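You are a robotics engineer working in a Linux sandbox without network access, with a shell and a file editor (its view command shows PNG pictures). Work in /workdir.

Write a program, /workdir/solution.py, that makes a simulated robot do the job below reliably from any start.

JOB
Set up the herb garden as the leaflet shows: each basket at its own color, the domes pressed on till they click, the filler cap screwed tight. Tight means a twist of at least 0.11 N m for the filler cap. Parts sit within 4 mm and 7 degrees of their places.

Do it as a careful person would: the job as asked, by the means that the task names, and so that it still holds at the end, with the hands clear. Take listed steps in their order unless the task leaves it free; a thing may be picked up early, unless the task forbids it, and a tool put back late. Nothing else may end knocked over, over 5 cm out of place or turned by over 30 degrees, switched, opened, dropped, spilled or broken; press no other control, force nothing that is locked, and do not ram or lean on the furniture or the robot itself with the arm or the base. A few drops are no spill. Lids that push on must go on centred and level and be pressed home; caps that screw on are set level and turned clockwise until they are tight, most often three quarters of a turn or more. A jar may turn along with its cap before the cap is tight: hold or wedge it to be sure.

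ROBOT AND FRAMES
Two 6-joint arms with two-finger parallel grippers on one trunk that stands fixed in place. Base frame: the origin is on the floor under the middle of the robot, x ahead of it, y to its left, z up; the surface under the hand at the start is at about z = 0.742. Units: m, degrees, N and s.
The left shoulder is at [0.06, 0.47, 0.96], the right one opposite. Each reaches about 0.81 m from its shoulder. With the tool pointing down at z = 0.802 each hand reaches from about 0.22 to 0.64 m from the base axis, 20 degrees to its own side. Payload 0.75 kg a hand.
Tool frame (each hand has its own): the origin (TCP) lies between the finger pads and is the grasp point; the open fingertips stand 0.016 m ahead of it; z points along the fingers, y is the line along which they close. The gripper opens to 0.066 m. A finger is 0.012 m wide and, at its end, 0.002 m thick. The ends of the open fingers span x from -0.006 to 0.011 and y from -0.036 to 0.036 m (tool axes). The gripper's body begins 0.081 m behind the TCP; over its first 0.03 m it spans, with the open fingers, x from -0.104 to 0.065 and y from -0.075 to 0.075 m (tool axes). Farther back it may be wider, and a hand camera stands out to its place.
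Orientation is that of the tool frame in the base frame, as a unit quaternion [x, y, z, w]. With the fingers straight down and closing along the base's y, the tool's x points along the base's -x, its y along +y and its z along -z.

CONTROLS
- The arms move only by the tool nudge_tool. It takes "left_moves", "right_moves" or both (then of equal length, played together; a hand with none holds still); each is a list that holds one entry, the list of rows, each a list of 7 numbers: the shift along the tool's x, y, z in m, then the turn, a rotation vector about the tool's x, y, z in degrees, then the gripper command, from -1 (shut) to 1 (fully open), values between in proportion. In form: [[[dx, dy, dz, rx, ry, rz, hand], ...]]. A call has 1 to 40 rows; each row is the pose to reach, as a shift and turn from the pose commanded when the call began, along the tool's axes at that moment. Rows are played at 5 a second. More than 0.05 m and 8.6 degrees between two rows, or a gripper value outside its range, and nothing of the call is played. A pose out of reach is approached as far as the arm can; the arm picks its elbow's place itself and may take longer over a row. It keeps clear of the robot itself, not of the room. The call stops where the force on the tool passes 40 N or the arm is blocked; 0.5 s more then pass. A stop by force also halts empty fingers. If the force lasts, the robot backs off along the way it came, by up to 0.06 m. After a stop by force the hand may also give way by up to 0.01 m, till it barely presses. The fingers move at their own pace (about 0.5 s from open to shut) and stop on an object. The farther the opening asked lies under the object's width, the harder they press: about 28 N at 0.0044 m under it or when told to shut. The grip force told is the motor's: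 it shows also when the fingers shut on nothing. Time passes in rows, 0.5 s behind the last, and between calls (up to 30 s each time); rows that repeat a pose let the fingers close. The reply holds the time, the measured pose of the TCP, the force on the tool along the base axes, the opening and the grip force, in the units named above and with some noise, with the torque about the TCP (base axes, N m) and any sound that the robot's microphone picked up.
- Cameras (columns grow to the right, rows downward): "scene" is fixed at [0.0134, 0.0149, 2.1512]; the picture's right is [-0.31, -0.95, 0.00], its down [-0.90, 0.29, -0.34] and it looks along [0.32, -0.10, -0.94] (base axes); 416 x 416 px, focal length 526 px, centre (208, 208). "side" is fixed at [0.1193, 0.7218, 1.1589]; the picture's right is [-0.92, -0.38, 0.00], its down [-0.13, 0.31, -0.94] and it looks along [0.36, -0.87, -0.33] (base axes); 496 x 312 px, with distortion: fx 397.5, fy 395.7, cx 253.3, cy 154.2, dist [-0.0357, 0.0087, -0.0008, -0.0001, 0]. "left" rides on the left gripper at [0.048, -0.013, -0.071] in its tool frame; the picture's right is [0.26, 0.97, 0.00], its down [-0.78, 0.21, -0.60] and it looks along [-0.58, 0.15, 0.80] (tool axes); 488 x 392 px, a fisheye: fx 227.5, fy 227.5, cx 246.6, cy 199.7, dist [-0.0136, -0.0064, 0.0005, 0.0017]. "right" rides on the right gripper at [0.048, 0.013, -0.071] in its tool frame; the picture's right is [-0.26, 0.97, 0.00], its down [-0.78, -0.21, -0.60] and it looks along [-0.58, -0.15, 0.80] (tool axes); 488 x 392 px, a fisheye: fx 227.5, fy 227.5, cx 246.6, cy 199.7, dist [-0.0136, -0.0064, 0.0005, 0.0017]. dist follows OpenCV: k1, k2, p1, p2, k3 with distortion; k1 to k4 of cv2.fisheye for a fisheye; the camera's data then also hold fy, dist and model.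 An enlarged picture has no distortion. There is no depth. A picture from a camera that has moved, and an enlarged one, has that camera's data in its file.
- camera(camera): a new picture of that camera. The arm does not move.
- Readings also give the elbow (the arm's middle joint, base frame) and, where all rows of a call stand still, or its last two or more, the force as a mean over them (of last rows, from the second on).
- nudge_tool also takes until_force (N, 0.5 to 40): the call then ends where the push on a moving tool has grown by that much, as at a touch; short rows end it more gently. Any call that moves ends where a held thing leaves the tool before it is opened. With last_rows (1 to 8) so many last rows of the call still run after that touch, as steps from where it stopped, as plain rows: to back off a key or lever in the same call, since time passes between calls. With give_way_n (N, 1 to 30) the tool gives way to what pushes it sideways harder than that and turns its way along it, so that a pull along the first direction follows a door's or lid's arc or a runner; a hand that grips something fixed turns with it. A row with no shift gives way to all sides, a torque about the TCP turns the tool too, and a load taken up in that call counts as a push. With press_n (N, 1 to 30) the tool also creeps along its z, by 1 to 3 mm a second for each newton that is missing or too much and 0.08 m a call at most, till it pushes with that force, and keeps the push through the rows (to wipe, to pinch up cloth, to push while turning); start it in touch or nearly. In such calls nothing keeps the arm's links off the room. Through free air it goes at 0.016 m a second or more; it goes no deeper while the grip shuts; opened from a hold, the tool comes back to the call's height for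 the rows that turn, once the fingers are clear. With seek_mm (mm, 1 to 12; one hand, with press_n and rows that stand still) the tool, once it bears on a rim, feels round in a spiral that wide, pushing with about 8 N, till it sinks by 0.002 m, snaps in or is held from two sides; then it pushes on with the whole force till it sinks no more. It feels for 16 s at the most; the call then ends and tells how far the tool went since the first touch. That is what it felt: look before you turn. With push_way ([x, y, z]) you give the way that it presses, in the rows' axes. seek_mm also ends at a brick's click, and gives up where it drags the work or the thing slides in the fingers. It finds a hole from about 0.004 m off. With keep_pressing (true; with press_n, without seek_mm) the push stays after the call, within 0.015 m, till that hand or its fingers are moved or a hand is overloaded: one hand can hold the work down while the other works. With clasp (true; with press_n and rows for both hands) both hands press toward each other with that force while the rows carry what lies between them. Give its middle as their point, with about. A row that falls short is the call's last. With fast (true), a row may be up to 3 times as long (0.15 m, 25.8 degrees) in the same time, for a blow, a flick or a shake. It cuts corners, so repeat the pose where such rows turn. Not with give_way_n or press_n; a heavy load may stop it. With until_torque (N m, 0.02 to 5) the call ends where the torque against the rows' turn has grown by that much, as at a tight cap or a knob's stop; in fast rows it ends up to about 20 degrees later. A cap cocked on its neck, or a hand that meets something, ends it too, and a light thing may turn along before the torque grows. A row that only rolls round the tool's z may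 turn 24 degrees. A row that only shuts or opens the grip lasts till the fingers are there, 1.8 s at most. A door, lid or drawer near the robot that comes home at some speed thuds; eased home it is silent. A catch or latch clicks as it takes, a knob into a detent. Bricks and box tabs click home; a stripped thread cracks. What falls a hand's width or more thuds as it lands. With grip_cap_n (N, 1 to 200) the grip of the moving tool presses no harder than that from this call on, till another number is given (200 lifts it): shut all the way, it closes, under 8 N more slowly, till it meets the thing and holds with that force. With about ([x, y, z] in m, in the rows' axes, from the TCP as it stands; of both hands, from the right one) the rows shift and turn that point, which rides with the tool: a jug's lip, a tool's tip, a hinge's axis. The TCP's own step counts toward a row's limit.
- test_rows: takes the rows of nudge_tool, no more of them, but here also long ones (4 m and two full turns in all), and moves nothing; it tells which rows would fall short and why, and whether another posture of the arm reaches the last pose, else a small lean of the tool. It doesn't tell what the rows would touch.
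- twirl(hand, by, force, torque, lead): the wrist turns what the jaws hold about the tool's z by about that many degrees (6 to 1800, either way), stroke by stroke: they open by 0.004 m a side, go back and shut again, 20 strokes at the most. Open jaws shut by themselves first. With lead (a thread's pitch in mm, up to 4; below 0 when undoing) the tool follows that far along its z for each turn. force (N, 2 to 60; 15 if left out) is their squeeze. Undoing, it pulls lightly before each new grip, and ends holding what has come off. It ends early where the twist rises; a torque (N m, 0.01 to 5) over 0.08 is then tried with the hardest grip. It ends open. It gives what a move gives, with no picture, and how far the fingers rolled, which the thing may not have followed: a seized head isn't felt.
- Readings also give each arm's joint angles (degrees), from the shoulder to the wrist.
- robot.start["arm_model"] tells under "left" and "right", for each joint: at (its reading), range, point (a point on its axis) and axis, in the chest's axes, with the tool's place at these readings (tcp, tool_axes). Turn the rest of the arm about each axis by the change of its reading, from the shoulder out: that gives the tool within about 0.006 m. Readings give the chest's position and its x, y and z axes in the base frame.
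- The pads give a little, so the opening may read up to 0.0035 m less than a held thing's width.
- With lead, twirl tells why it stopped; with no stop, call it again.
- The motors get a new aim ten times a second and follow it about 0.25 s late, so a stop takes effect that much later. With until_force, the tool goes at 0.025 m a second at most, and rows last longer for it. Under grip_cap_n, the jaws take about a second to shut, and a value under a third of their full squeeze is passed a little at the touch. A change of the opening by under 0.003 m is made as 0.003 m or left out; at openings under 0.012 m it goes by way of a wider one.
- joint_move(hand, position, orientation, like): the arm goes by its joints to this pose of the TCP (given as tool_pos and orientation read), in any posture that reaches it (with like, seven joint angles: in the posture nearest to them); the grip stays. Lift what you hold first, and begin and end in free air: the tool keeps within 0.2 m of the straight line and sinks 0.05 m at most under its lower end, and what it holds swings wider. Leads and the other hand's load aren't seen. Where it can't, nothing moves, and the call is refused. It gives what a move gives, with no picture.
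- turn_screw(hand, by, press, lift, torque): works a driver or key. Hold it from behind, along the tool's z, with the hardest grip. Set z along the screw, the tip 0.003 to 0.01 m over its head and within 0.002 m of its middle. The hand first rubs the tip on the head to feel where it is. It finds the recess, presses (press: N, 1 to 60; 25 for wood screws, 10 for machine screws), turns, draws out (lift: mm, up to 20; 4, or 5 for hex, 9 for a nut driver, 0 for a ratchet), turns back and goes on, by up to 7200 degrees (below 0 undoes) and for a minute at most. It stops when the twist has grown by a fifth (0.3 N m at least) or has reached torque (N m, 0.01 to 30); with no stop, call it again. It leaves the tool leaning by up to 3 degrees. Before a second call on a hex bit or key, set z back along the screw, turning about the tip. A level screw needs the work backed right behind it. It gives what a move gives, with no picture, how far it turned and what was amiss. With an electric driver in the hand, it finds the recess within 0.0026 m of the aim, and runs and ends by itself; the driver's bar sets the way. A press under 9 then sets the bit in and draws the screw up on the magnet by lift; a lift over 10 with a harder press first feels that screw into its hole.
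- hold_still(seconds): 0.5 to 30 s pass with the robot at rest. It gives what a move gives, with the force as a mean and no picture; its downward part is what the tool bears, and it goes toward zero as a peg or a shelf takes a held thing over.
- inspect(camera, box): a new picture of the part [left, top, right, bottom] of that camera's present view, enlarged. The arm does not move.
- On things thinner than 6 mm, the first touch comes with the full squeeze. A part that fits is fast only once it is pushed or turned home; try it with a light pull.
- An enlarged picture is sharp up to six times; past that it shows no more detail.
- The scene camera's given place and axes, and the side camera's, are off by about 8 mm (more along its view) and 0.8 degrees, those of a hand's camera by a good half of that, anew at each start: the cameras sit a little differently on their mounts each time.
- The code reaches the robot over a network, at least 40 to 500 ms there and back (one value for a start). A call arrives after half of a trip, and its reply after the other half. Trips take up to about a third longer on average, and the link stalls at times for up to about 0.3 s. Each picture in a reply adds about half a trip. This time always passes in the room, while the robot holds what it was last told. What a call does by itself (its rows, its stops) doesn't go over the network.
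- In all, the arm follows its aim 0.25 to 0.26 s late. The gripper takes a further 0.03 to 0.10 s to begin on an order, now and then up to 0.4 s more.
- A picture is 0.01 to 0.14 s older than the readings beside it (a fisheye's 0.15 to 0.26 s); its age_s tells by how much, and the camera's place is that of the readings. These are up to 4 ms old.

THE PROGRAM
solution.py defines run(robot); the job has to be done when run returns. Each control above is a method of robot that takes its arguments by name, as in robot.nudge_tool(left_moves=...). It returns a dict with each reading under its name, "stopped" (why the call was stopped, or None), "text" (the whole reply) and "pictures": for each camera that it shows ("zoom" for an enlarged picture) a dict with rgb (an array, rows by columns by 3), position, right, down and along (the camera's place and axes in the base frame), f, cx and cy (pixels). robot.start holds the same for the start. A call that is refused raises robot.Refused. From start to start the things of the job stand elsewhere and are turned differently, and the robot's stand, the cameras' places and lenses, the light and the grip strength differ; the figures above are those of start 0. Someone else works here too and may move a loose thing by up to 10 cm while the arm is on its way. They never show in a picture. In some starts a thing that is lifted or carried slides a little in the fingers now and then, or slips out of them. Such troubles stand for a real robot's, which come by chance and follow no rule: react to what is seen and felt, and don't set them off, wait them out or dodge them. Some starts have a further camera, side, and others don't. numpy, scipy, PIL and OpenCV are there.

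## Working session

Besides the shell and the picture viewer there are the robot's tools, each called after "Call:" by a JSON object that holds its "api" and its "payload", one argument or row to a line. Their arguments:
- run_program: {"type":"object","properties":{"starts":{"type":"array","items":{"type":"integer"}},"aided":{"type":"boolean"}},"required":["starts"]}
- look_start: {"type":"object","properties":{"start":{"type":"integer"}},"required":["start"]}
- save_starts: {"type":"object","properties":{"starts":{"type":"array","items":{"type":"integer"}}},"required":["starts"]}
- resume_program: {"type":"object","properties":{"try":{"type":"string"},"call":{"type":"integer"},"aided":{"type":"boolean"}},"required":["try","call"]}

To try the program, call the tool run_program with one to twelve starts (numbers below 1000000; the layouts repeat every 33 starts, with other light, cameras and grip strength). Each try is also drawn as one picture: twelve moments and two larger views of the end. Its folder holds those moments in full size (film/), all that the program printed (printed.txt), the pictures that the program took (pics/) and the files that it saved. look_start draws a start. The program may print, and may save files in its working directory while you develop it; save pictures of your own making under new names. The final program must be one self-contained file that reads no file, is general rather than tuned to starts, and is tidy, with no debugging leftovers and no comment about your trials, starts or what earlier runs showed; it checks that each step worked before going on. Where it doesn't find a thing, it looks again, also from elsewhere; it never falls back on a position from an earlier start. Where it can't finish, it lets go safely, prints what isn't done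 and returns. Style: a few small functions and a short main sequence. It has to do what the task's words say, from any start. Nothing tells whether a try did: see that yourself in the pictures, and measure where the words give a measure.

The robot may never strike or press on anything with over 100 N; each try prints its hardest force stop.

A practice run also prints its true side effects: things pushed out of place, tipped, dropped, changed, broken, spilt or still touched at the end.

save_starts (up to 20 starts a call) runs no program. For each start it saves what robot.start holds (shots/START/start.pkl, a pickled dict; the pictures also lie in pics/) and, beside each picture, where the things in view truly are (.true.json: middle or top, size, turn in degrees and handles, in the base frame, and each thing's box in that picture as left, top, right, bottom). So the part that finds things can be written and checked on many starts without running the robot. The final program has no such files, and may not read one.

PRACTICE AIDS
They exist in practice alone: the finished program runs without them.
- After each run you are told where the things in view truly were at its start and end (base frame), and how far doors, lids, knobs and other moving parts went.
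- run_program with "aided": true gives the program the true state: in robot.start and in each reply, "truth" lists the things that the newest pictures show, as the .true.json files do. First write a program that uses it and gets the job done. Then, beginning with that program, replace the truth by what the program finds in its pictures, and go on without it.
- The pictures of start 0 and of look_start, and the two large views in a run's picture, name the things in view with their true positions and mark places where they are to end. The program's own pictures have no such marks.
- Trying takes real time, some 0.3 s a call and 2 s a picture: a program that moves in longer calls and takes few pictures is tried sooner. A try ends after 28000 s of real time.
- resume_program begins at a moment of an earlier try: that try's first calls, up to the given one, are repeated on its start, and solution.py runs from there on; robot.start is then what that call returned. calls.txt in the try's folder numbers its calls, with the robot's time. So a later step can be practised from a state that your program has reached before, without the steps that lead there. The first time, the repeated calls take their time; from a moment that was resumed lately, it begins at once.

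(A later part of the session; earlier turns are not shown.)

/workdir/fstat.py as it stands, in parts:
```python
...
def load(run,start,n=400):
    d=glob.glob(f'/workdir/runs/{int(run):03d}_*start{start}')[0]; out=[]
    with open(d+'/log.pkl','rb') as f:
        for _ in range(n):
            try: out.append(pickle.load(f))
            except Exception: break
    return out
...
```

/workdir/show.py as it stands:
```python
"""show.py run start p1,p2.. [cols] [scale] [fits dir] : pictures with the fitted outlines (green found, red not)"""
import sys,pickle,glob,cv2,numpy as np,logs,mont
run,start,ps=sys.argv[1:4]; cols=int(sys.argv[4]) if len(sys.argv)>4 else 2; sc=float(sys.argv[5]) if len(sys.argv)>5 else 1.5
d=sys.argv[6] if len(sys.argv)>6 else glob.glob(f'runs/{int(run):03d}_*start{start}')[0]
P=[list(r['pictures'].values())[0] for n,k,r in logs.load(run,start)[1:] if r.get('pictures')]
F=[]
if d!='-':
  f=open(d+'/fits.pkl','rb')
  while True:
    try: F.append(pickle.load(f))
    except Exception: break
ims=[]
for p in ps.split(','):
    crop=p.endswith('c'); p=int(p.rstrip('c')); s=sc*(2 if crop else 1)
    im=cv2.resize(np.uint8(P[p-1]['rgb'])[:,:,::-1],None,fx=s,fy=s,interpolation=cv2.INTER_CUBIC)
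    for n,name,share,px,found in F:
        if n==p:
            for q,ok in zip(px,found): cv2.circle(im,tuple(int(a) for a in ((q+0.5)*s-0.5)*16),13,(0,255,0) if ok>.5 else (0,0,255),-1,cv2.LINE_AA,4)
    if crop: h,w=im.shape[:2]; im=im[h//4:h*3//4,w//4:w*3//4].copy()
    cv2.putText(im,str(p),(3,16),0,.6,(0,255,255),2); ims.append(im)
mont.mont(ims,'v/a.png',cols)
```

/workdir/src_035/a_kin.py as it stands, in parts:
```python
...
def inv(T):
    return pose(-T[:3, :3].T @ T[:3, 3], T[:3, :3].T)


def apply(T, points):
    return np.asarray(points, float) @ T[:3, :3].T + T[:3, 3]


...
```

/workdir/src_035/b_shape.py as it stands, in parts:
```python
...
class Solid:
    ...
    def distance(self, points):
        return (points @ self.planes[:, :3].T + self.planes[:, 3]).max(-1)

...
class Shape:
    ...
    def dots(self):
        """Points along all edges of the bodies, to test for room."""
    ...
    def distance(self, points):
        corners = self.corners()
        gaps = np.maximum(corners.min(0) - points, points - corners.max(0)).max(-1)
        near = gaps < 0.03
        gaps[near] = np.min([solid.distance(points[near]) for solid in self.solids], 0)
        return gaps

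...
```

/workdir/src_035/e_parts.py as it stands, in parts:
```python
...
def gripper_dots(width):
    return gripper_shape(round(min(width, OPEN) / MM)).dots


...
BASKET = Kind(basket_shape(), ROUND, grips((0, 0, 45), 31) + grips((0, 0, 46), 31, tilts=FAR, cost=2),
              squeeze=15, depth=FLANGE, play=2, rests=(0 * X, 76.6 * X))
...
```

View /workdir/v/a.png

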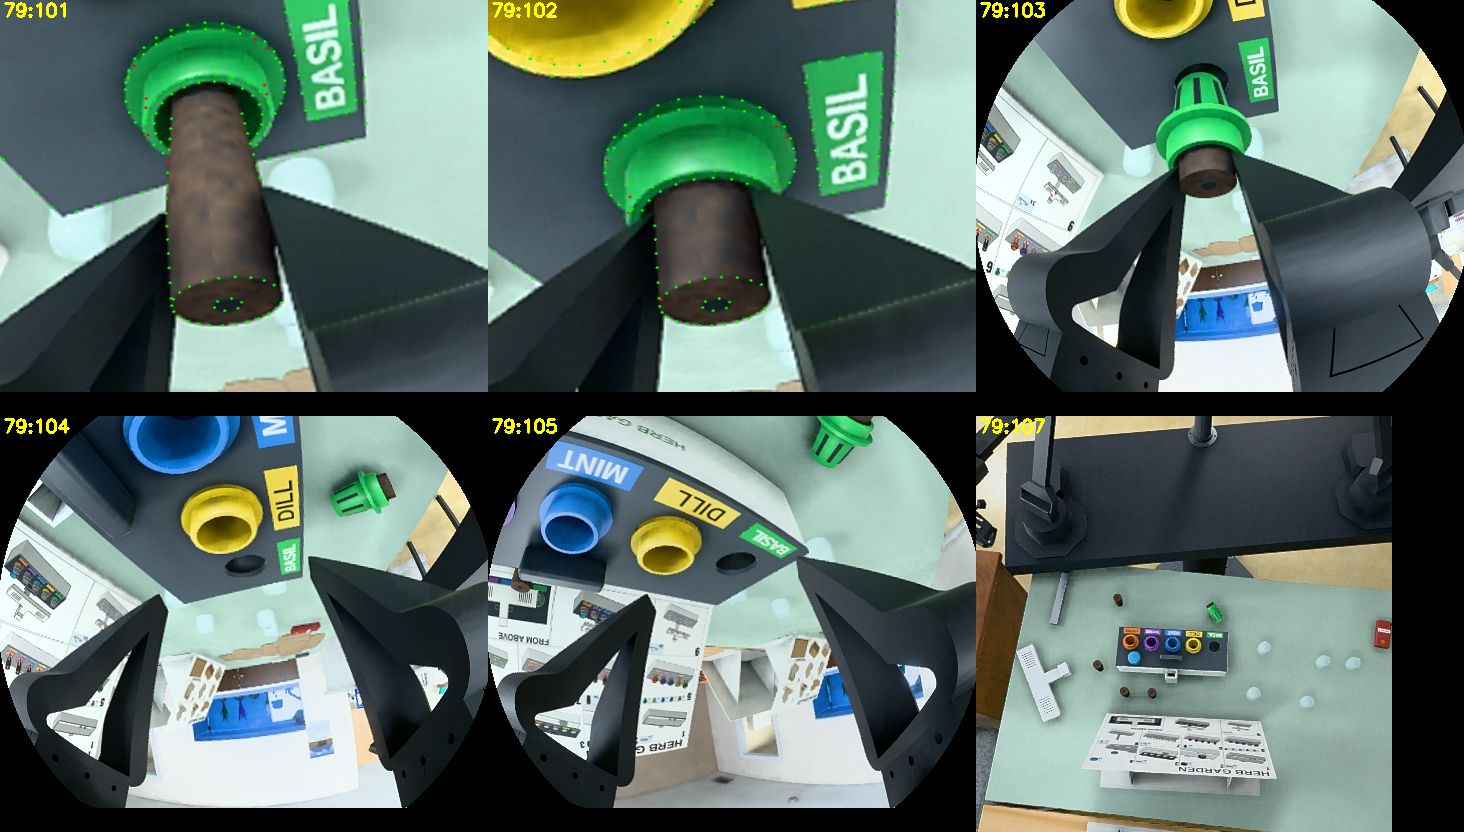

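```bash
cd /workdir; tr_() { grep -v "fit .* \($4\)" runs/$1/dev.txt | grep -B$2 -A$3 "TROUBLE" | sed 's/  */ /g; s/ miss \[[^]]*\] q/ q/' | cut -c1-135; echo ======; }; tr_ 035_start84 9 9 "dome\|cap\|deck\|tank\|pump"; tr_ 034_start74 6 7 "dome\|cap\|deck\|tank\|pump\|basket"; tr_ 034_start80 6 7 "dome\|cap\|deck\|tank\|pump\|basket"
```

```text
 263 472 p99 fit right yellow basket 0.66 9 m 0.09 [ 0. -0. -0. 0. 0. 0.]
 263 472 p99 LOWER 30 beside 0.3 above 30.0 [-0. 0.1 30. -0.3 0.1 0.1] (0,)
 264 474 p99 line right miss [ 0.43 -0.23 0.93] [ 0.22 -0.13 0.11] F [2.0, 0.8, 4.1] w 31.8 (0,)
 265 474 p100 fit right purple basket 0.93 83 m 1.51 [ 0.2 -0.5 0. -0.6 -0.3 0. ]
 265 474 p100 LOWER 0 beside 0.7 above 1.1 [ 0.5 0.4 1.1 -0.4 -0.1 0. ] (0,)
 266 476 p100 grip (0.041800000000000004,) w 41.8 0.0
 268 478 p101 fit right blue basket 0.65 27 m 0.48 [-0.1 -0.1 0. 0. -0. -0. ]
 268 478 p101 fit right purple basket 0.82 102 m 1.32 [-0.7 0.1 1.6 0.4 0.9 -0. ]
 268 478 p101 fit right yellow basket 0.70 8 m 0.02 [-0. -0. 0. -0. -0. 0.]
 268 478 p101 TROUBLE it does not show in its place
 271 484 p101 travel right [ 0.5 -0.28 0.87] q [ 13. 21. 106. 48. 38. -83.]
 272 484 p102 fit right blue basket 0.70 85 m 0.99 [ 0.2 0.3 -0.4 0. 0. -0. ]
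 272 484 p102 fit right green basket 0.80 65 m 0.79 [ 0. 0.1 -0.4 -0.1 -0.1 -0. ]
 272 484 p102 fit right purple basket 0.65 93 m 1.07 [ 0.2 0.6 -1.4 0.6 0.2 0. ]
 272 484 p102 fit right yellow basket 0.74 83 m 0.96 [ 0. 0.1 0.2 -0. 0. -0. ]
 273 489 p102 travel right [ 0.48 -0.25 0.87] q [ 28. 15. 117. 2. 13. 1.]
 274 489 p103 fit right blue basket 0.61 52 m 0.66 [0.1 0. 0.1 0. 0.1 0. ]
 274 489 p103 fit right purple basket 0.62 92 m 1.06 [-0.1 -0.2 -0.2 0. -0.1 -0. ]
 275 493 p103 travel right [ 0.47 -0.21 0.87] q [ 43. 21. 106. -46. 38. 86.]
--
 387 665 p151 fit right orange basket 0.93 61 m 1.26 [ 0.1 -0.1 0.1 -0.1 -0. -0. ]
 387 665 p151 fit right purple basket 0.73 25 m 0.63 [-0. -0. 0. -0. -0. 0.]
 387 665 p151 LOWER 9 beside 0.6 above 9.9 [ 0.7 0. 9.9 0.5 0.1 -0.2] (0,)
 388 666 p151 grip (0.029400000000000003,) w 29.4 0.1
 390 668 p152 fit right blue basket 0.61 31 m 0.52 [ 0. -0.2 -0. 0. 0. 0. ]
 390 668 p152 fit right orange basket 0.77 95 m 1.19 [ 0. -0.1 0.2 -0. -0. -0. ]
 390 668 p152 fit right purple basket 0.70 48 m 0.82 [-0.1 -0. 0.1 -0. -0.1 -0. ]
 390 668 p152 fit right sponge 0.74 40 m 0.89 [ 0.3 -0.5 5.4 3.6 0.9 -0. ]
 390 668 p152 fit right sponge 0.82 10 m 0.23 [ 0. 0. 0.1 0.1 -0.1 0. ]
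 390 668 p152 TROUBLE it does not show in its place
 393 675 p152 travel right [ 0.5 -0.33 0.88] q [ 6. 17. 112. 48. 38. -84.]
 394 675 p153 fit right blue basket 0.51 52 m 0.30 [-0. -0.1 -0. 0. -0. 0. ]
 394 675 p153 fit right orange basket 0.60 72 m 0.83 [ 0.3 -0.3 -0.2 0.1 0.1 -0. ]
 394 675 p153 fit right purple basket 0.59 69 m 0.80 [ 0.1 -0. -0.1 0. 0. 0. ]
 394 675 p153 fit right yellow basket 0.53 22 m 0.06 [-0. 0. 0. 0. 0. -0.]
 394 675 p153 fit right sponge 0.61 36 m 0.42 [ 0.1 -0. -0.8 -0.2 -0.1 -0. ]
 394 675 p153 fit right sponge 0.52 9 m -0.29 [ 0. -0. -0.1 -0. -0. 0. ]
 394 675 p153 fit right sponge 0.89 36 m 0.93 [ 0.7 -0.4 -6.1 -3.7 -1.2 0.2]
 394 675 p153 fit right sponge 0.92 36 m 0.93 [-0.4 0.5 -0.1 0.4 0.5 -0. ]
======
 37 76 p19 ARM left [ 1. 0.04 0.01 -3.23 0.7 6.06] [0.14 0.17 0.22 0.09 0.16 0.18] [-0.05 0.52 0.07 0.07 -0.03 0. ]
 37 76 p19 ARM right [-0.19 -0.14 0.43 0.8 1.94 -1.73] [0.14 0.16 0.2 0.08 0.16 0.17] [-0.05 -0.57 0.01 -0.06 0.03 0. ]
 37 76 p19 table [ -0. -0. 736.61 -0.01 0. -0. ] missing []
 37 76 p19 STEP pump
 37 76 p19 PLAN pump [ 0.3 -0.41] right tilt 10 width 0.04 stop None
 38 89 p19 travel right [ 0.3 -0.4 0.83] q [ 9. 2. 140. 13. 41. -121.]
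 39 89 p20 TROUBLE it is not where it was
 42 98 p20 travel right [ 0.21 -0.58 1.08] q [-38. -34. 117. -1. 95. -2.]
 53 98 p31 FOUND pump table [ 0.26 -0.39 0.76] [-0. -0. 1.]
 53 98 p31 PLAN pump [ 0.26 -0.39] right tilt 20 width 0.04 stop None
 54 107 p31 travel right [ 0.26 -0.39 0.83] q [ 7. -2. 147. 25. 44. -132.]
 56 109 p32 line right miss [0.02 0.53 0.24] [-0.2 -0.19 0.23] F [1.6, -0.4, 3.4] w 50.0 ()
 57 110 p32 line right miss [-0.1 -0.06 -0.42] [-0.06 -0.14 -0.1 ] F [1.5, 0.2, 2.3] w 50.0 0
 59 112 p33 grip (0, 28) w 39.2 26.8
--
 383 645 p150 line left miss [ 0.21 -0.16 -0.41] [0.06 0.27 0.11] F [1.4, -1.3, 3.2] w 20.0 (0,)
 384 645 p151 fit left sponge 0.99 42 m 1.24 [-0.4 -1.2 0.1 -1.1 0.4 0. ]
 384 645 p151 fit left sponge 1.00 13 m 0.64 [-0.1 0.1 -0. 0. 0. 0. ]
 384 645 p151 LOWER 9 beside 1.4 above 8.4 [-0.5 -1.3 8.4 -0.9 0.5 0.2] (0,)
 385 647 p151 grip (0.03,) w 30.0 0.1
 387 649 p152 fit left sponge 0.93 42 m 1.04 [ 0.1 -0.2 8. -0.5 0.7 -0. ]
 387 649 p152 TROUBLE it does not show in its place
 390 658 p152 travel left [0.56 0.13 0.87] q [-28. 41. 69. -30. 48. 58.]
 391 658 p153 fit left sponge 0.93 36 m 1.17 [ 0.1 -0.2 0.1 0. -0. -0. ]
 391 658 p153 fit left sponge 0.93 36 m 1.08 [ 0.8 2.1 -7.5 2. -1.8 0.6]
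 392 663 p153 travel left [0.53 0.1 0.87] q [-39. 34. 84. 3. 27. -7.]
 393 663 p154 fit left sponge 0.88 23 m 0.98 [ 0.3 0.1 -0. 0.2 0. 0. ]
 393 663 p154 fit left sponge 0.98 36 m 1.20 [ 0.2 0.3 -0.1 0.2 0. -0. ]
 394 668 p154 travel left [0.52 0.07 0.87] q [-50. 42. 68. 37. 48. -71.]
======
 292 490 p111 LOWER 41 beside 0.5 above 39.9 [ 0.5 -0.5 39.9 -0.2 -0.4 0. ] (0,)
 293 492 p111 line right miss [-0.19 0.05 0.35] [0.02 0.03 0.29] F [-2.7, -2.6, 2.2] w 20.4 (0,)
 294 492 p112 fit right sponge 0.95 37 m 1.21 [ 1.1 -0.6 0.2 -0.4 -1. 0. ]
 294 492 p112 LOWER 9 beside 1.3 above 9.4 [ 1.5 -0.2 9.4 -0.3 -0.9 0.2] (0,)
 295 493 p112 grip (0.030400000000000003,) w 30.3 0.0
 297 495 p113 fit right sponge 0.93 40 m 1.18 [ 0.3 -0.6 6. 1.1 -0.3 0. ]
 297 495 p113 TROUBLE it does not show in its place
 300 504 p113 travel right [ 0.49 -0.09 0.88] q [ 33. 36. 79. 37. 46. -67.]
 301 504 p114 fit right sponge 0.93 36 m 0.99 [-0.9 -0.1 -7.5 -0.7 1.4 -1.1]
 302 507 p114 travel right [ 0.46 -0.07 0.88] q [45. 28. 93. 1. 25. 1.]
 303 507 p115 fit right sponge 0.86 36 m 1.11 [-1.2 -0.1 0.4 0.1 0.2 -0. ]
 304 511 p115 travel right [ 0.44 -0.03 0.88] q [ 57. 35. 80. -36. 46. 70.]
 305 511 p116 fit right sponge 0.90 36 m 1.15 [ 0.1 0.2 -0. 0.3 -0.2 -0. ]
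 305 511 p116 FOUND sponge orange basket [ 0.5 -0.02 0.81] [-0. 0.01 1. ]
======
```

```bash
cd /workdir; cat src/n_finish.py; grep -v "fit .* \(dome\|basket\|sponge\|tank\|pump\)" runs/035_start89/dev.txt | grep -m1 -B26 -A3 "TROUBLE stopped" | sed 's/  */ /g; s/ miss \[[^]]*\] q/ q/' | cut -c1-135; sed -n '/STEP filler/,/STEP deck/p' runs/035_start89/dev.txt | grep "STROKE\|PLACED\|FOUND" | sed 's/  */ /g'
```

```text
# ---------------------------------------------------------------- screwing and pressing

PITCH, TIGHT, JOINT_DRAG = 3 * MM, 0.11, 0.075
PRODS = grips((0, 0, 33), 0, tilts=range(-30, 51, 10))


def best_stroke(bench, cap):
    """The arm and the holds on the cap, in clockwise order, of the longest easy stroke."""
    tools, costs = options(bench, cap, cap.T, 0.02)
    best = (0, None, None)
    for a, g, first in np.ndindex(costs.shape):
        order = (first - np.arange(15)) % len(ROUND)
        smooth = np.abs(np.diff(bench.arms[a].aim(tools[g, order]), axis=0)).max(1) < 35 * DEG
        count = np.cumprod((costs[a, g, order] < costs.min() + 5) & np.r_[True, smooth]).sum()
        count -= 1 - count % 2
        if count > 1:
            merit = (count - 1) / (3 + costs[a, g, order[:count]].mean())
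            best = max(best, (merit, bench.arms[a], inv(cap.T) @ tools[g, order[:count]]), key=itemgetter(0))
    if not best[0]:
        raise Trouble('no arm can turn it')
    return best[1:]


def stroke(arm, cap, holds, squeeze):
    """Grips the cap, turns it piece by piece while bearing down, and goes back with open fingers. The stroke ends
    where two pieces running meet the twist of a tight cap; returns for each piece whether it did."""
    arm.grip(0, squeeze)
    firm = []
    for k in range(2, len(holds), 2):
        arm.follow(arm.aim(raised(cap.T @ holds[k - 1:k + 1], -k * PITCH / len(ROUND))), 0.7, push=4)
        firm.append(arm.torque > JOINT_DRAG - TIGHT * arm.tool.T[2, 2])
        if sum(firm[-2:]) == 2:
            break
    arm.grip(arm.width + 2 * SPARE)
    arm.follow(arm.aim(cap.T @ holds[k::-1]), 1, push=0)
    return firm


def screw(bench, cap, seat):
    """Turns the cap, stroke by stroke, till it is down on the deck and withstands the twist."""
    arm, holds = best_stroke(bench, cap)
    reach_for(bench, arm, cap, holds[0], cap.kind.grips[0].width)
    firm = []
    while len(firm) < 2 * len(ROUND):
        firm += stroke(arm, cap, holds, cap.kind.squeeze if len(firm) < 1.2 * len(ROUND) else 28)
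        bench.tank.slide(1.5, 0.7)
        cap.loosen(spread((0.3, 0.3, 1), 0.5))
        if cap not in look(bench, arm, *garden(bench)) or not seat.holds(cap):
            raise Trouble('it does not show on the neck')
        if sum(firm[-2:]) == 2 and cap.local[2, 3] < (DECK_TOP + 2) * MM:
            return arm.rise(0.04)
        arm.line(cap.T @ holds[0], push=0)
    raise Trouble('it does not get tight')


def press(bench, dome, seat):
    """Presses on the dome's top with the shut fingers, harder and harder till it clicks."""
    if bench.link.clicks:
        return
    tools, costs = options(bench, dome, seat.T, 0.02, PRODS)
    a, g, k = cheapest(costs)
    arm, hold = bench.arms[a], inv(dome.T) @ tools[g, k]
    tips = apply(hold, gripper_dots(0))
    hold[:3, 3] += 32 * MM * Z - tips[tips[:, 2] < tips[:, 2].min() + 0.5 * MM].mean(0)
    dome.tried.append(PRODS[g])
    call_up(bench, arm)
    travel(bench, arm, arm.above(dome.T @ hold, 0.02))
    if dome not in look(bench, arm, *garden(bench)):
        raise Trouble('it does not show on the basket')
    arm.opening, push = 3 * MM, 6
    arm.line(raised(dome.T @ hold, 5 * MM))
    arm.line(dome.T @ hold, push=3)
    arm.line(pose((seat.T - dome.T)[:3, 3]) @ dome.T @ hold, push=push)
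    while not bench.link.clicks and arm.push < 31 and push < 50:
        push += min(9, 34 - arm.push)
        arm.line(arm.tool.T, push=push)
    arm.rise(0.02)
    arm.opening = OPEN
    arm.rise(0.02)
    dome.loosen(spread((0.5, 0.5, 2), 2))
    look(bench, arm, *garden(bench))
    if not bench.link.clicks:
        raise Trouble('it did not click')
 124 209 p61 line right miss [-0.92 0.84 -0.05] [ 0.02 0.21 -0.01] F [0.4, 0.4, 2.6] w 32.2 (None,)
 125 209 p62 fit right filler cap 0.96 50 m 1.26 [-0. -0.1 0.1 -0. 0.1 -0. ]
 125 209 p62 fit right deck 0.92 140 m 2.08 [-0.1 -0.2 0.4 -0. -0. 0. ]
 125 209 p62 LOWER 7 beside 1.1 above 6.9 [-0.7 -0.4 6.9 -0.2 0.2 -0. ] ()
 126 211 p62 line right miss [ 0.72 -0.37 -1.27] [-0.15 -0.24 -0.02] F [9.2, 6.8, -2.2] w 32.2 (None,)
 127 211 p63 fit right filler cap 0.98 50 m 1.25 [-0. -0. 0. 0.1 0.1 -0. ]
 127 211 p63 fit right deck 0.95 131 m 2.08 [ 0.1 0. 0.1 -0. -0. 0.1]
 127 211 p63 LOWER 7 beside 1.3 above 5.7 [ 0.6 1. 5.7 0.4 -0.1 -0. ] ()
 128 212 p63 line right miss [-0.16 -1.02 -1.5 ] [-0.12 -0.09 -0.06] F [-1.3, -0.2, -3.6] w 32.2 (None,)
 129 212 p64 fit right filler cap 0.97 50 m 1.26 [ 0. -0.1 0.1 -0.2 -0.1 0. ]
 129 212 p64 fit right deck 0.95 134 m 2.09 [-0.1 -0.2 0. 0. -0. -0. ]
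 129 212 p64 LOWER 7 beside 1.0 above 5.7 [ 1. 0. 5.7 -0. -0.2 -0. ] ()
 130 214 p64 line right miss [ 0.43 -0.33 0.88] [ 0.12 0.09 -0.17] F [-0.8, -0.7, 2.8] w 32.3 (0,)
 131 214 p65 fit right filler cap 0.99 51 m 1.25 [ 0. -0.2 -0. -0.8 -0.3 0. ]
 131 214 p65 fit right deck 0.98 121 m 2.06 [ 0.2 -0.2 -0.2 -0. -0. 0. ]
 131 214 p65 LOWER -1 beside 0.5 above -0.8 [ 0.2 0.4 -0.8 -0.7 -0.2 -0.1] (0,)
 132 216 p65 grip (0.042300000000000004,) w 42.2 0.1
 134 218 p66 fit right deck 0.82 191 m 2.07 [-0.1 0.3 -0.1 -0. -0. -0. ]
 134 218 p66 fit right filler cap 0.95 61 m 1.24 [-0.3 -0.1 0.3 0.4 0.3 -0. ]
 135 222 p66 travel right [ 0.48 -0.18 0.88] q [ 31. 38. 68. 9. 77. -102.]
 136 222 p67 fit right filler cap 0.93 62 m 1.20 [ 0.5 0.1 0.1 0. -0.2 0. ]
 137 224 p67 line right miss [0.34 0.01 1.49] [ 0.23 -0.09 -0.09] F [1.8, 1.1, 2.7] w 43.2 ()
 138 226 p67 line right miss [ 0.49 -0.61 0.12] [ 0.15 -0.23 -0.03] F [1.9, 1.1, 1.7] w 43.2 0
 139 226 p68 fit right filler cap 0.91 61 m 1.27 [ 0.2 -0.2 0.6 -0. -0. -0. ]
 140 228 p68 TEXT stops so far: 1, the hardest at 41 N
 140 228 p68 TEXT stopped in row 3 (right hand): the force on the tool passed its limit at 41 N (the readings are from after the stop);
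 140 228 p68 TROUBLE stopped in row 3 (right hand): the force on the tool passed its limit at 41 N (the readings are from after the sto
 141 229 p68 TEXT stops so far: 1, the hardest at 41 N
 141 229 p68 grip (0.0422,) w 42.2 0.1
 142 231 p68 TEXT stops so far: 1, the hardest at 41 N
 149 242 p71 FOUND filler cap deck [ 0.48 -0.18 0.82] [-0.02 0.01 1. ]
 164 279 p73 STROKE [0 0 0 0 0 0 0] [100.1 33.3 16.8 0.5 0.3 -0.1]
 176 308 p74 STROKE [0 0 0 0 0 0 0] [100.1 33.3 15.8 0.5 0.2 -0.1]
 188 337 p75 STROKE [0 0 0 0 0 0 0] [100.2 33.3 14.3 0.4 0.1 -0.1]
 197 358 p76 STROKE [0 0 1 1] [99.7 33.2 12.7 0.4 0.1 -0.1]
 199 360 p77 PLACED filler cap [-0.7 0.1 -5.1 0.2 -0.2 -0.1]
```

```bash
cd /workdir; sed -n '1,20p' src/e_parts.py | cut -c1-140; sed -n '/^def basket_shape/,/^def cap_shape/p' src/e_parts.py; cat > t.py <<'E'
from mock import *
import re
res=[]
for d in sorted(glob.glob('runs/03[45]_*')):
    O=[];f=open(d+'/obs.pkl','rb')
    while True:
        try: O.append(pickle.load(f))
        except Exception: break
    H=[o for o in O if o['held'] and o['name']=='sponge' and o['width']<30]
    for k in range(12,17):
        h=[o for o in H if o['part']==k]
        if not h: continue
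        o=h[-1]; P=o['poses']; S=P[k]; B=min(P[5:10],key=lambda T:np.linalg.norm((T-S)[:3,3]))
        U=inv(B)@inv(o['local']); dots=apply(U,gripper_dots(0.03)); 
        res.append((dots[:,2].min()*1e3,(inv(B)@S)[2,3]*1e3,np.degrees(np.arccos(-U[2,2])),BASKET.shape.distance(dots).min()*1e3,int(d.split('start')[1])))
res=np.array(sorted(res)); print(res[:12]); print(np.percentile(res,[50,100],axis=0))
E
python3 t.py
```

```text
# ---------------------------------------------------------------- the kit (mm; z up from each part's foot)

RIM, FLOOR, CRADLE, SOCKET, SOCKET_FLOOR = 67, 6, (-70, 24), (0, 67.5), 30
LIP, DECK_TOP, NECK, NECK_TOP = 6.5, 10.7, (100, 33), 19.7
HOLES = [(57 * k, -12) for k in range(-2, 3)]
FLANGE, LAMP_SOCKET = 36, (0, 46)


def tank_shape():
    s = Shape(box(-150, 150, -55, -51, 0, 65.4), box(-150, 150, 51, 55, 0, 65.4), box(-150, -146, -55, 55, 0, 65.4),
              box(146, 150, -55, 55, 0, 65.4), box(-150, 150, -55, 55, 0, FLOOR), box(-15.5, 15.5, 55, 80, 0, 65.7))
    s.frame(-150, 150, -55, 55, 65.4, (30, 14), gap=6)
    s.frame(-146.2, 146.2, -51.2, 51.2, 65.4, (10, 4), 1, gap=6)
    s.frame(-150, 150, -55, 55, 0.2, (20, 8), gap=6)
    s.frame(-11.4, 11.4, 59.2, 75.9, 65.7, (7, 6), 1, gap=1)
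    s.line((-15, 80, 65.7), (15, 80, 65.7), 6, Y)
    x, y = CRADLE
    for e in (-1, 1):
def basket_shape():
    s = Shape(cone(12.4, 0, 14.7, FLANGE), cone(21, FLANGE, 21, 39), cone(15.5, 39, 15.5, 50))
    for r, z, count in ((15.5, 50, 24), (13.4, 50, 24), (21, FLANGE, 32), (21, 39, 32), (12.4, 0.2, 24)):
        s.circle(r, z, count)
    s.side((0, 0, 0), 12.4, (0, 0, FLANGE), 14.7, 8)
    s.side((0, 0, 39), 15.5, (0, 0, 50), 15.5, 3)
    return s


def sponge_shape():
    s = Shape(cone(9.1, 0, 11.9, 34), cone(11.9, 34, 11.8, 56))
    s.circle(11.8, 56, 24)
    s.circle(9.1, 0.1, 24)
    s.circle(3, 56.1, 6, step=1)
    s.side((0, 0, 0), 9.1, (0, 0, 34), 11.9, 10)
    s.side((0, 0, 34), 11.9, (0, 0, 56), 11.8, 7)
    return s


def dome_shape():
    s = Shape(cone(19.1, 0, 18.95, 21), cone(18.95, 21, 15.8, 28.3), cone(15.8, 28.3, 8.4, 31.5))
    s.circle(19.1, 0.1, 48)
    s.side((0, 0, 0), 19.1, (0, 0, 21), 18.95, 8)
    s.shoulder(8.3, 21.3, 10.5, 40)
    s.circle(16, 28.8, 40, step=-2)
    return s


def pump_shape():
    s = Shape(cone(5, 34, 5, 46))
    s.block(-19.9, 19.9, -14.9, 14.9, 0, 33.8, 2.5, (10, 8, 8))
    s.circle(5, 46, 14)
    s.circle(3.2, 46, 10, step=1)
    return s


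def cap_shape():
[[ 47.43  13.47  29.7   -0.48  79.  ]
 [ 49.91  10.67   9.37   0.69 102.  ]
 [ 50.08  12.    30.64   0.21 102.  ]
 [ 51.27  11.17  29.25   1.27  89.  ]
 [ 51.27  14.02  29.86   1.27  84.  ]
 [ 51.45  11.71   9.78   1.46  75.  ]
 [ 51.46  11.46  29.75   1.46  74.  ]
 [ 52.26  11.29  29.72   2.26  73.  ]
 [ 52.36  12.64  30.08   2.36  86.  ]
 [ 52.77  12.66   9.79   2.77  89.  ]
 [ 53.06  12.66  20.37   3.06  86.  ]
 [ 53.11  11.45   0.68   3.11  90.  ]]
[[ 55.5   12.29   9.72   5.5   81.  ]
 [ 58.14  14.02  41.02   8.14 102.  ]]
```

```bash
cd /workdir; UP=0.12 python3 shw.py 4 0.8 34:74:151c,152c,153c,154c 34:80:112c,113c,114c,115c 35:84:151c,152c,153c,154c
```

```text
(no output)
```

View /workdir/v/a.png

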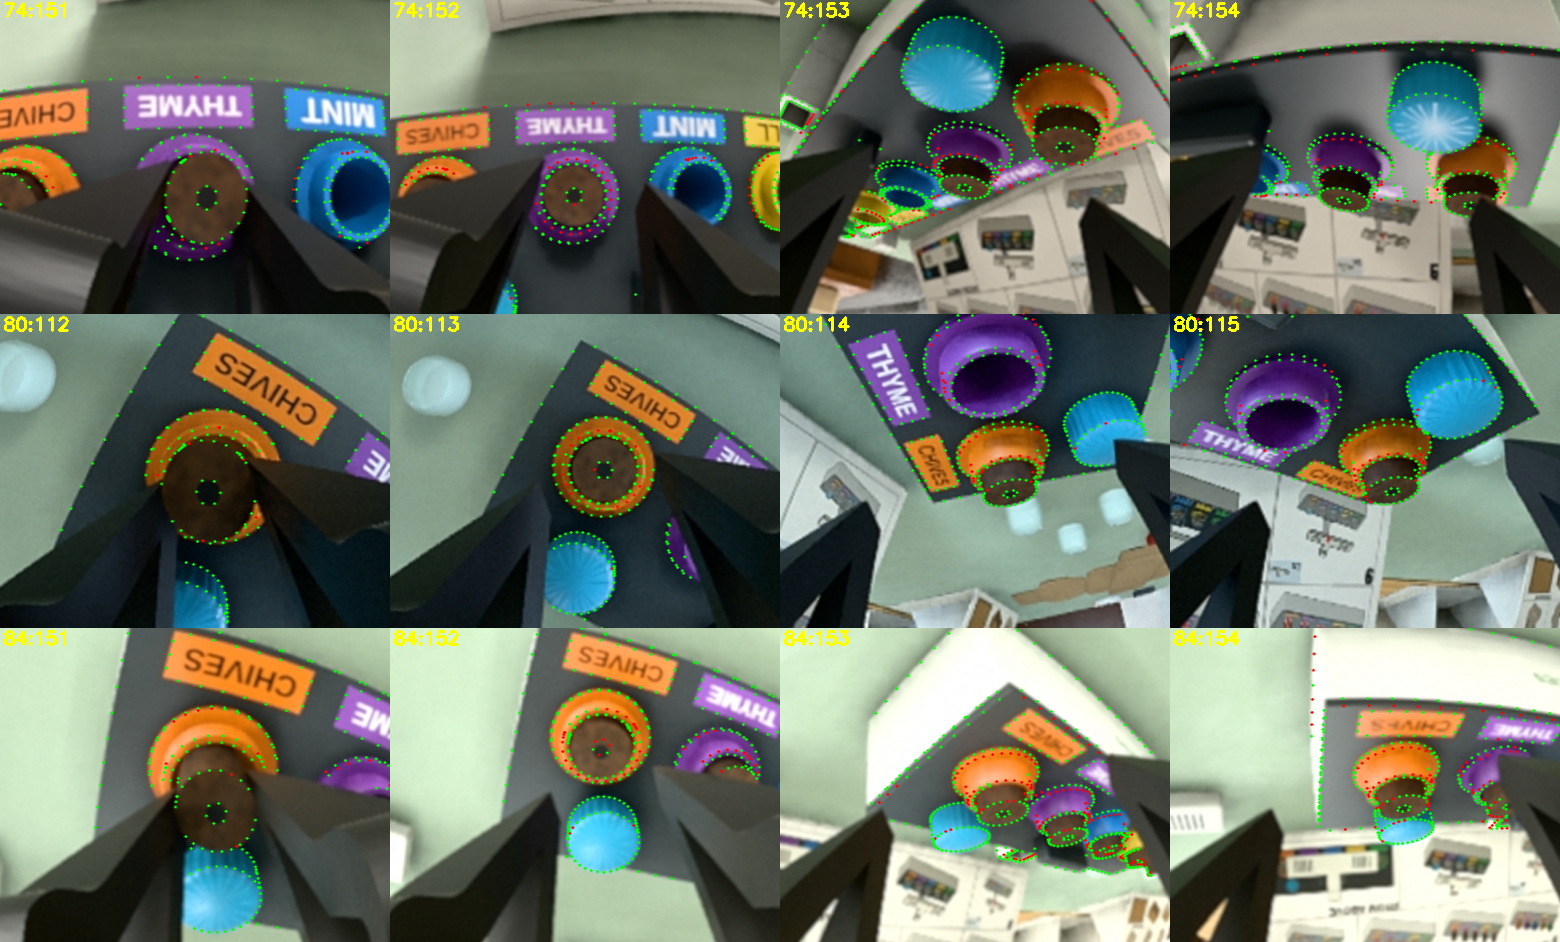

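```bash
cd /workdir && ls src && wc -l src/*.py && cat src/m_handle.py
```

```text
a_kin.py
b_shape.py
c_view.py
d_fit.py
dev.py
e_parts.py
f_chain.py
g_belief.py
h_map.py
i_arm.py
j_bench.py
k_plan.py
l_look.py
m_handle.py
n_finish.py
y_main.py
    57 src/a_kin.py
   146 src/b_shape.py
   102 src/c_view.py
   114 src/d_fit.py
    84 src/dev.py
   206 src/e_parts.py
    55 src/f_chain.py
   181 src/g_belief.py
   125 src/h_map.py
   155 src/i_arm.py
   166 src/j_bench.py
   144 src/k_plan.py
   130 src/l_look.py
   247 src/m_handle.py
    85 src/n_finish.py
    82 src/y_main.py
  2079 total


# ---------------------------------------------------------------- taking and placing

class Seat:
    """Where a part belongs: a place on a holder, give or take some mm. The part is let go so far above it,
    and maybe fastened."""

    def __init__(self, holder, place, within=3.5, above=0, fasten=None):
        self.holder, self.local, self.fasten = holder, pose(np.array(place) * MM), fasten
        self.within, self.above = within * MM, above * MM

    @property
    def T(self):
        return self.holder.T @ self.local

    def holds(self, part):
        T = max(inv(self.T) @ part.T @ part.kind.alike, key=np.trace)
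        gap = apply(T, part.kind.middle) - part.kind.middle
        angle = np.linalg.norm(rotvec(T)[:2 if part.kind.round else 3])
        return (part.parent is self.holder and max(np.hypot(*gap[:2]), angle * 33 * MM) < self.within
                and gap[2] < self.within - MM + min(self.above, 2 * MM))

    def settle(self, part):
        """Takes it that the part lies level in its seat, within its play."""
        sideways = part.kind.play / MM / 1.5
        info = np.linalg.inv(spread((sideways, sideways, 0.5), (0.2, 0.2, 1e3 if part.kind.round else 2)))
        step = twist(max(inv(part.T) @ self.T @ part.kind.alike, key=np.trace))
        part.belief.update(part.slope_in(self.holder), info, info @ step)


def misfit(part, T):
    """How far the part's feet are beside and above their places at the pose T."""
    gaps = apply(part.T, part.kind.feet) - apply(T, part.kind.feet)
    return np.hypot(*gaps.T[:2]).max(), gaps[:, 2].max()


def reach_for(bench, arm, part, hold, width):
    """Brings the open fingers to both sides of a part."""
    def miss():
        return np.abs(apply(inv(arm.tool.T) @ part.T @ hold, TIP) - TIP).max()
    call_up(bench, arm)
    arm.opening = min(width + 3 * SPARE, OPEN)
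    travel(bench, arm, arm.above(part.T @ hold, 0.05))
    if not look(bench, arm, part):
        part.missed.append(part.T)
        raise Trouble('it is not where it was')
    arm.opening = min(width + SPARE, OPEN)
    arm.line(raised(part.T @ hold, 0.025))
    for allowed in (1.8, 1.8, 2.5, 3.5):
        arm.line(part.T @ hold, push=0)
        if not look(bench, arm, part) or miss() > 11 * MM:
            break
        if miss() < allowed * MM:
            return
    raise Trouble('it is not between the fingers')


def take(bench, arm, part, grip, hold):
    part.slide(1.5, 1)
    part.tried.append(grip)
    reach_for(bench, arm, part, hold, grip.width)
    arm.grip(0, part.kind.squeeze)
    if abs(arm.width - grip.width) > 7 * MM:
        raise Trouble('the fingers did not close on it')
    arm.load, arm.hold = part, grip
    part.attach(arm.tool, 1.5, 3)
    if overhang(part):
        arm.line(pose((overhang(part), 0, 4 * MM)) @ arm.tool.T, push=0)
    arm.rise(0.04)
    watch(bench, arm)


def watch(bench, arm):
    """Looks at the garden and at the part in the hand, which may have slid; returns what is seen."""
    if not arm.holding:
        raise Trouble('it slipped out of the hand')
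    arm.load.loosen(arm.load.jolt() / 50)
    bench.tank.slide(0.3, 0.1)
    seen, helper = look(bench, arm, arm.load, *garden(bench)), bench.other(arm)
    if helper.gaze:
        seen += seen_in(bench, helper.camera.zoom(*helper.gaze), garden(bench) + [arm.load])
    return set(seen)


def can_hold(bench, arm, poses, spare=0):
    """Whether the hand can have its load at these poses, however that has turned in the fingers, with so many
    degrees and mm to spare."""
    part, tools = arm.load, poses @ inv(arm.load.local)
    turn = min(np.linalg.norm(rotvec(T)) for T in part.local @ part.kind.alike @ arm.hold.T)
    return (turn < 35 * DEG and within_limits(arm.aim(tools), spare * DEG).all()
            and bench.hand_room(tools, arm.width, bench.things(part)).min() > (spare - 6) * MM)


def lower(bench, arm, poses, push=None):
    """Takes the held part through these poses and tells how far it ends from the last one."""
    if not can_hold(bench, arm, poses):
        raise Trouble('it has shifted too far in the fingers')
    for T in poses @ inv(arm.load.local):
        arm.line(T, push)
    if arm.load not in watch(bench, arm) and arm.load not in watch(bench, arm):
        raise Trouble('it does not show in the hand')
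    return misfit(arm.load, poses[-1])


def bring(bench, arm, seat):
    """Carries the part over its seat, turned the way that suits the arm best."""
    part = arm.load
    costs = options(bench, part, seat.T, part.kind.depth + 0.01, [arm.hold])[1][bench.arms.index(arm), 0]
    nominal = inv(part.kind.alike[costs.argmin()] @ arm.hold.T)
    part.attach(arm.tool, 1, 1.5, arm.tool.T @ max(part.local @ part.kind.alike, key=lambda T: (T * nominal).sum()))
    travel(bench, arm, arm.above(seat.T @ inv(part.local), part.kind.depth + 0.025))
    if not watch(bench, arm) > {part} or part.kind.play < MM:
        call_helper(bench, arm, seat)
        if not watch(bench, arm) > {part}:
            raise Trouble('it or its place does not show')


def call_helper(bench, arm, seat):
    kind, helper = arm.load.kind, bench.other(arm)
    if not helper.gaze:
        look_on(bench, helper, apply(seat.T, kind.feet.mean(0) + (kind.depth + 0.01) * Z), 0.1)


def swoop(kind, way):
    """Poses from the seat by which a part comes in, leaning, along a way: its low edge catches and guides it."""
    foot, tilt = kind.feet.mean(0), cross(Z, way * kind.lean)
    marks = ((-2.5, 8, 1), (-2.5, 1.2, 1), (3, 0, 1), (3, -3, 0.5)) if tilt.any() else ((0, 4, 0),)
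    return np.array([pose(foot + along * MM * way + max(kind.depth + height * MM, -MM) * Z, share * tilt) @ pose(-foot)
                     for along, height, share in marks + ((0, -6, 0),)])


def ways_in(bench, arm, seat):
    """The swoops that the arm can make, the easy ones first, and the way straight down, over and over."""
    kind = arm.load.kind
    out = unit(apply(inv(seat.T), arm.foot[:3, 3]) * (-1, -1, 0))
    swoops = [swoop(kind, apply(T, out if kind.round else -np.sign(out))) for T in turns(4)]
    swoops.sort(key=lambda poses: np.floor(strain(arm, seat.T @ poses @ inv(arm.load.local)).max() / 3))
    while True:
        yield from (poses for poses in swoops if can_hold(bench, arm, seat.T @ poses, 2))
        yield swoop(kind, 0 * X)


def enter(bench, arm, seat):
    """Lines the part up just over its seat and tries whether it goes in: from each side, in the end also round about."""
    kind = arm.load.kind
    for k, poses in zip(range(14), ways_in(bench, arm, seat)):
        poses = pose(0.2 * kind.play * max(k - 4, 0) * rot(2.4 * k * Z) @ X) @ poses
        for _ in range(3):
            if lower(bench, arm, seat.T @ poses[:1])[0] < kind.play:
                break
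        if lower(bench, arm, seat.T @ poses[1:], 0)[1] < 2.7 * MM:
            return
        arm.rise(7 * MM)
        call_helper(bench, arm, seat)
    raise Trouble('it does not go in')


def sink(bench, arm, seat):
    """Lowers the part home, pushing harder where it sticks."""
    for push in (0, 1, 2, 3, 5, 8, 12, None):
        above = misfit(arm.load, seat.T)[1]
        if above < seat.above + 2 * MM:
            return
        if push is None:
            raise Trouble('it does not go down')
        lower(bench, arm, raised(seat.T, max(above - 25 * arm.load.kind.play, seat.above))[None], push)


def release(bench, arm, holder, fall=0):
    """Lets go, draws the hand back and tells whether the part is seen where it was put."""
    part, arm.load = arm.load, None
    part.attach(holder, (1.5, 1.5, 3), 3, raised(part.T, -fall))
    arm.grip(arm.width + SPARE)
    arm.rise(0.04)
    return part in look(bench, arm, *garden(bench), part)


def set_down(bench, arm, T):
    """Puts the held part on the table at the pose T."""
    part = arm.load
    tools, costs = options(bench, part, T, 0.03, arm.holds())
    tool = tools[cheapest(costs[bench.arms.index(arm)])]
    travel(bench, arm, arm.above(tool, 0.03))
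    watch(bench, arm)
    arm.line(raised(tool, apply(T, part.kind.middle)[2] - apply(tool @ part.local, part.kind.middle)[2] - MM), push=0)
    release(bench, arm, bench.table)


def move(bench, part, seat):
    """Brings a part to its seat, or first to another place on the table where one grip will not do."""
    arm, grip, hold, stopover = plan(bench, part, seat.T)
    take(bench, arm, part, grip, hold)
    if stopover is not None:
        return set_down(bench, arm, stopover)
    bring(bench, arm, seat)
    enter(bench, arm, seat)
    sink(bench, arm, seat)
    if not (release(bench, arm, seat.holder, seat.above) and seat.holds(part)):
        raise Trouble('it does not show in its place')


def hemmed_in(bench, part):
    """Whether a part will be much harder to reach once the garden before it has grown."""
    grown = [(Shape(box(-150, 150, -55, 55, 0, 100)), bench.tank.T)]
    now, later = (options(bench, part, part.T, 0.03, obstacles=things)[1].min() for things in ([], grown))
    return later > max(now + 3, 12)


def fetch(bench, part):
    """Moves a part to a free place on the table."""
    tools, costs = options(bench, part, part.T, 0.03)
    a, g, k = cheapest(costs)
    take(bench, bench.arms[a], part, part.kind.grips[g], inv(part.T) @ tools[g, k])
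    set_down(bench, bench.arms[a], free_place(bench, bench.arms[a]))
    return True


def free_hands(bench):
    """Puts down what the hands still hold and lifts them clear."""
    for arm in bench.arms:
        if arm.load and not arm.holding:
            arm.load.lose()
            arm.load = None
        if not arm.load and arm.opening == 0:
            arm.grip(arm.width + SPARE)
        if not parked(arm):
            arm.rise(0.03, plumb=arm.load.kind.depth if arm.load else 0)
            arm.reset()
        if arm.load:
            set_down(bench, arm, free_place(bench, arm))


def find_again(bench, part, seat=None):
    """Looks for a part in its seat and on the table."""
    if seat and part.parent is seat.holder and shows(bench, part):
        return
    part.lose()
    find_garden(bench)
    bench.find(bench.overview(), [part])
    if part.located and part.toppled:
        part.lose()  # which end is which shows only from near
    elif seat and part.tried and not part.located:
        part.attach(seat.holder, (1.5, 1.5, 3), 3, seat.T)
        if not shows(bench, part):
            part.forget()
    sweep(bench, [part])
```

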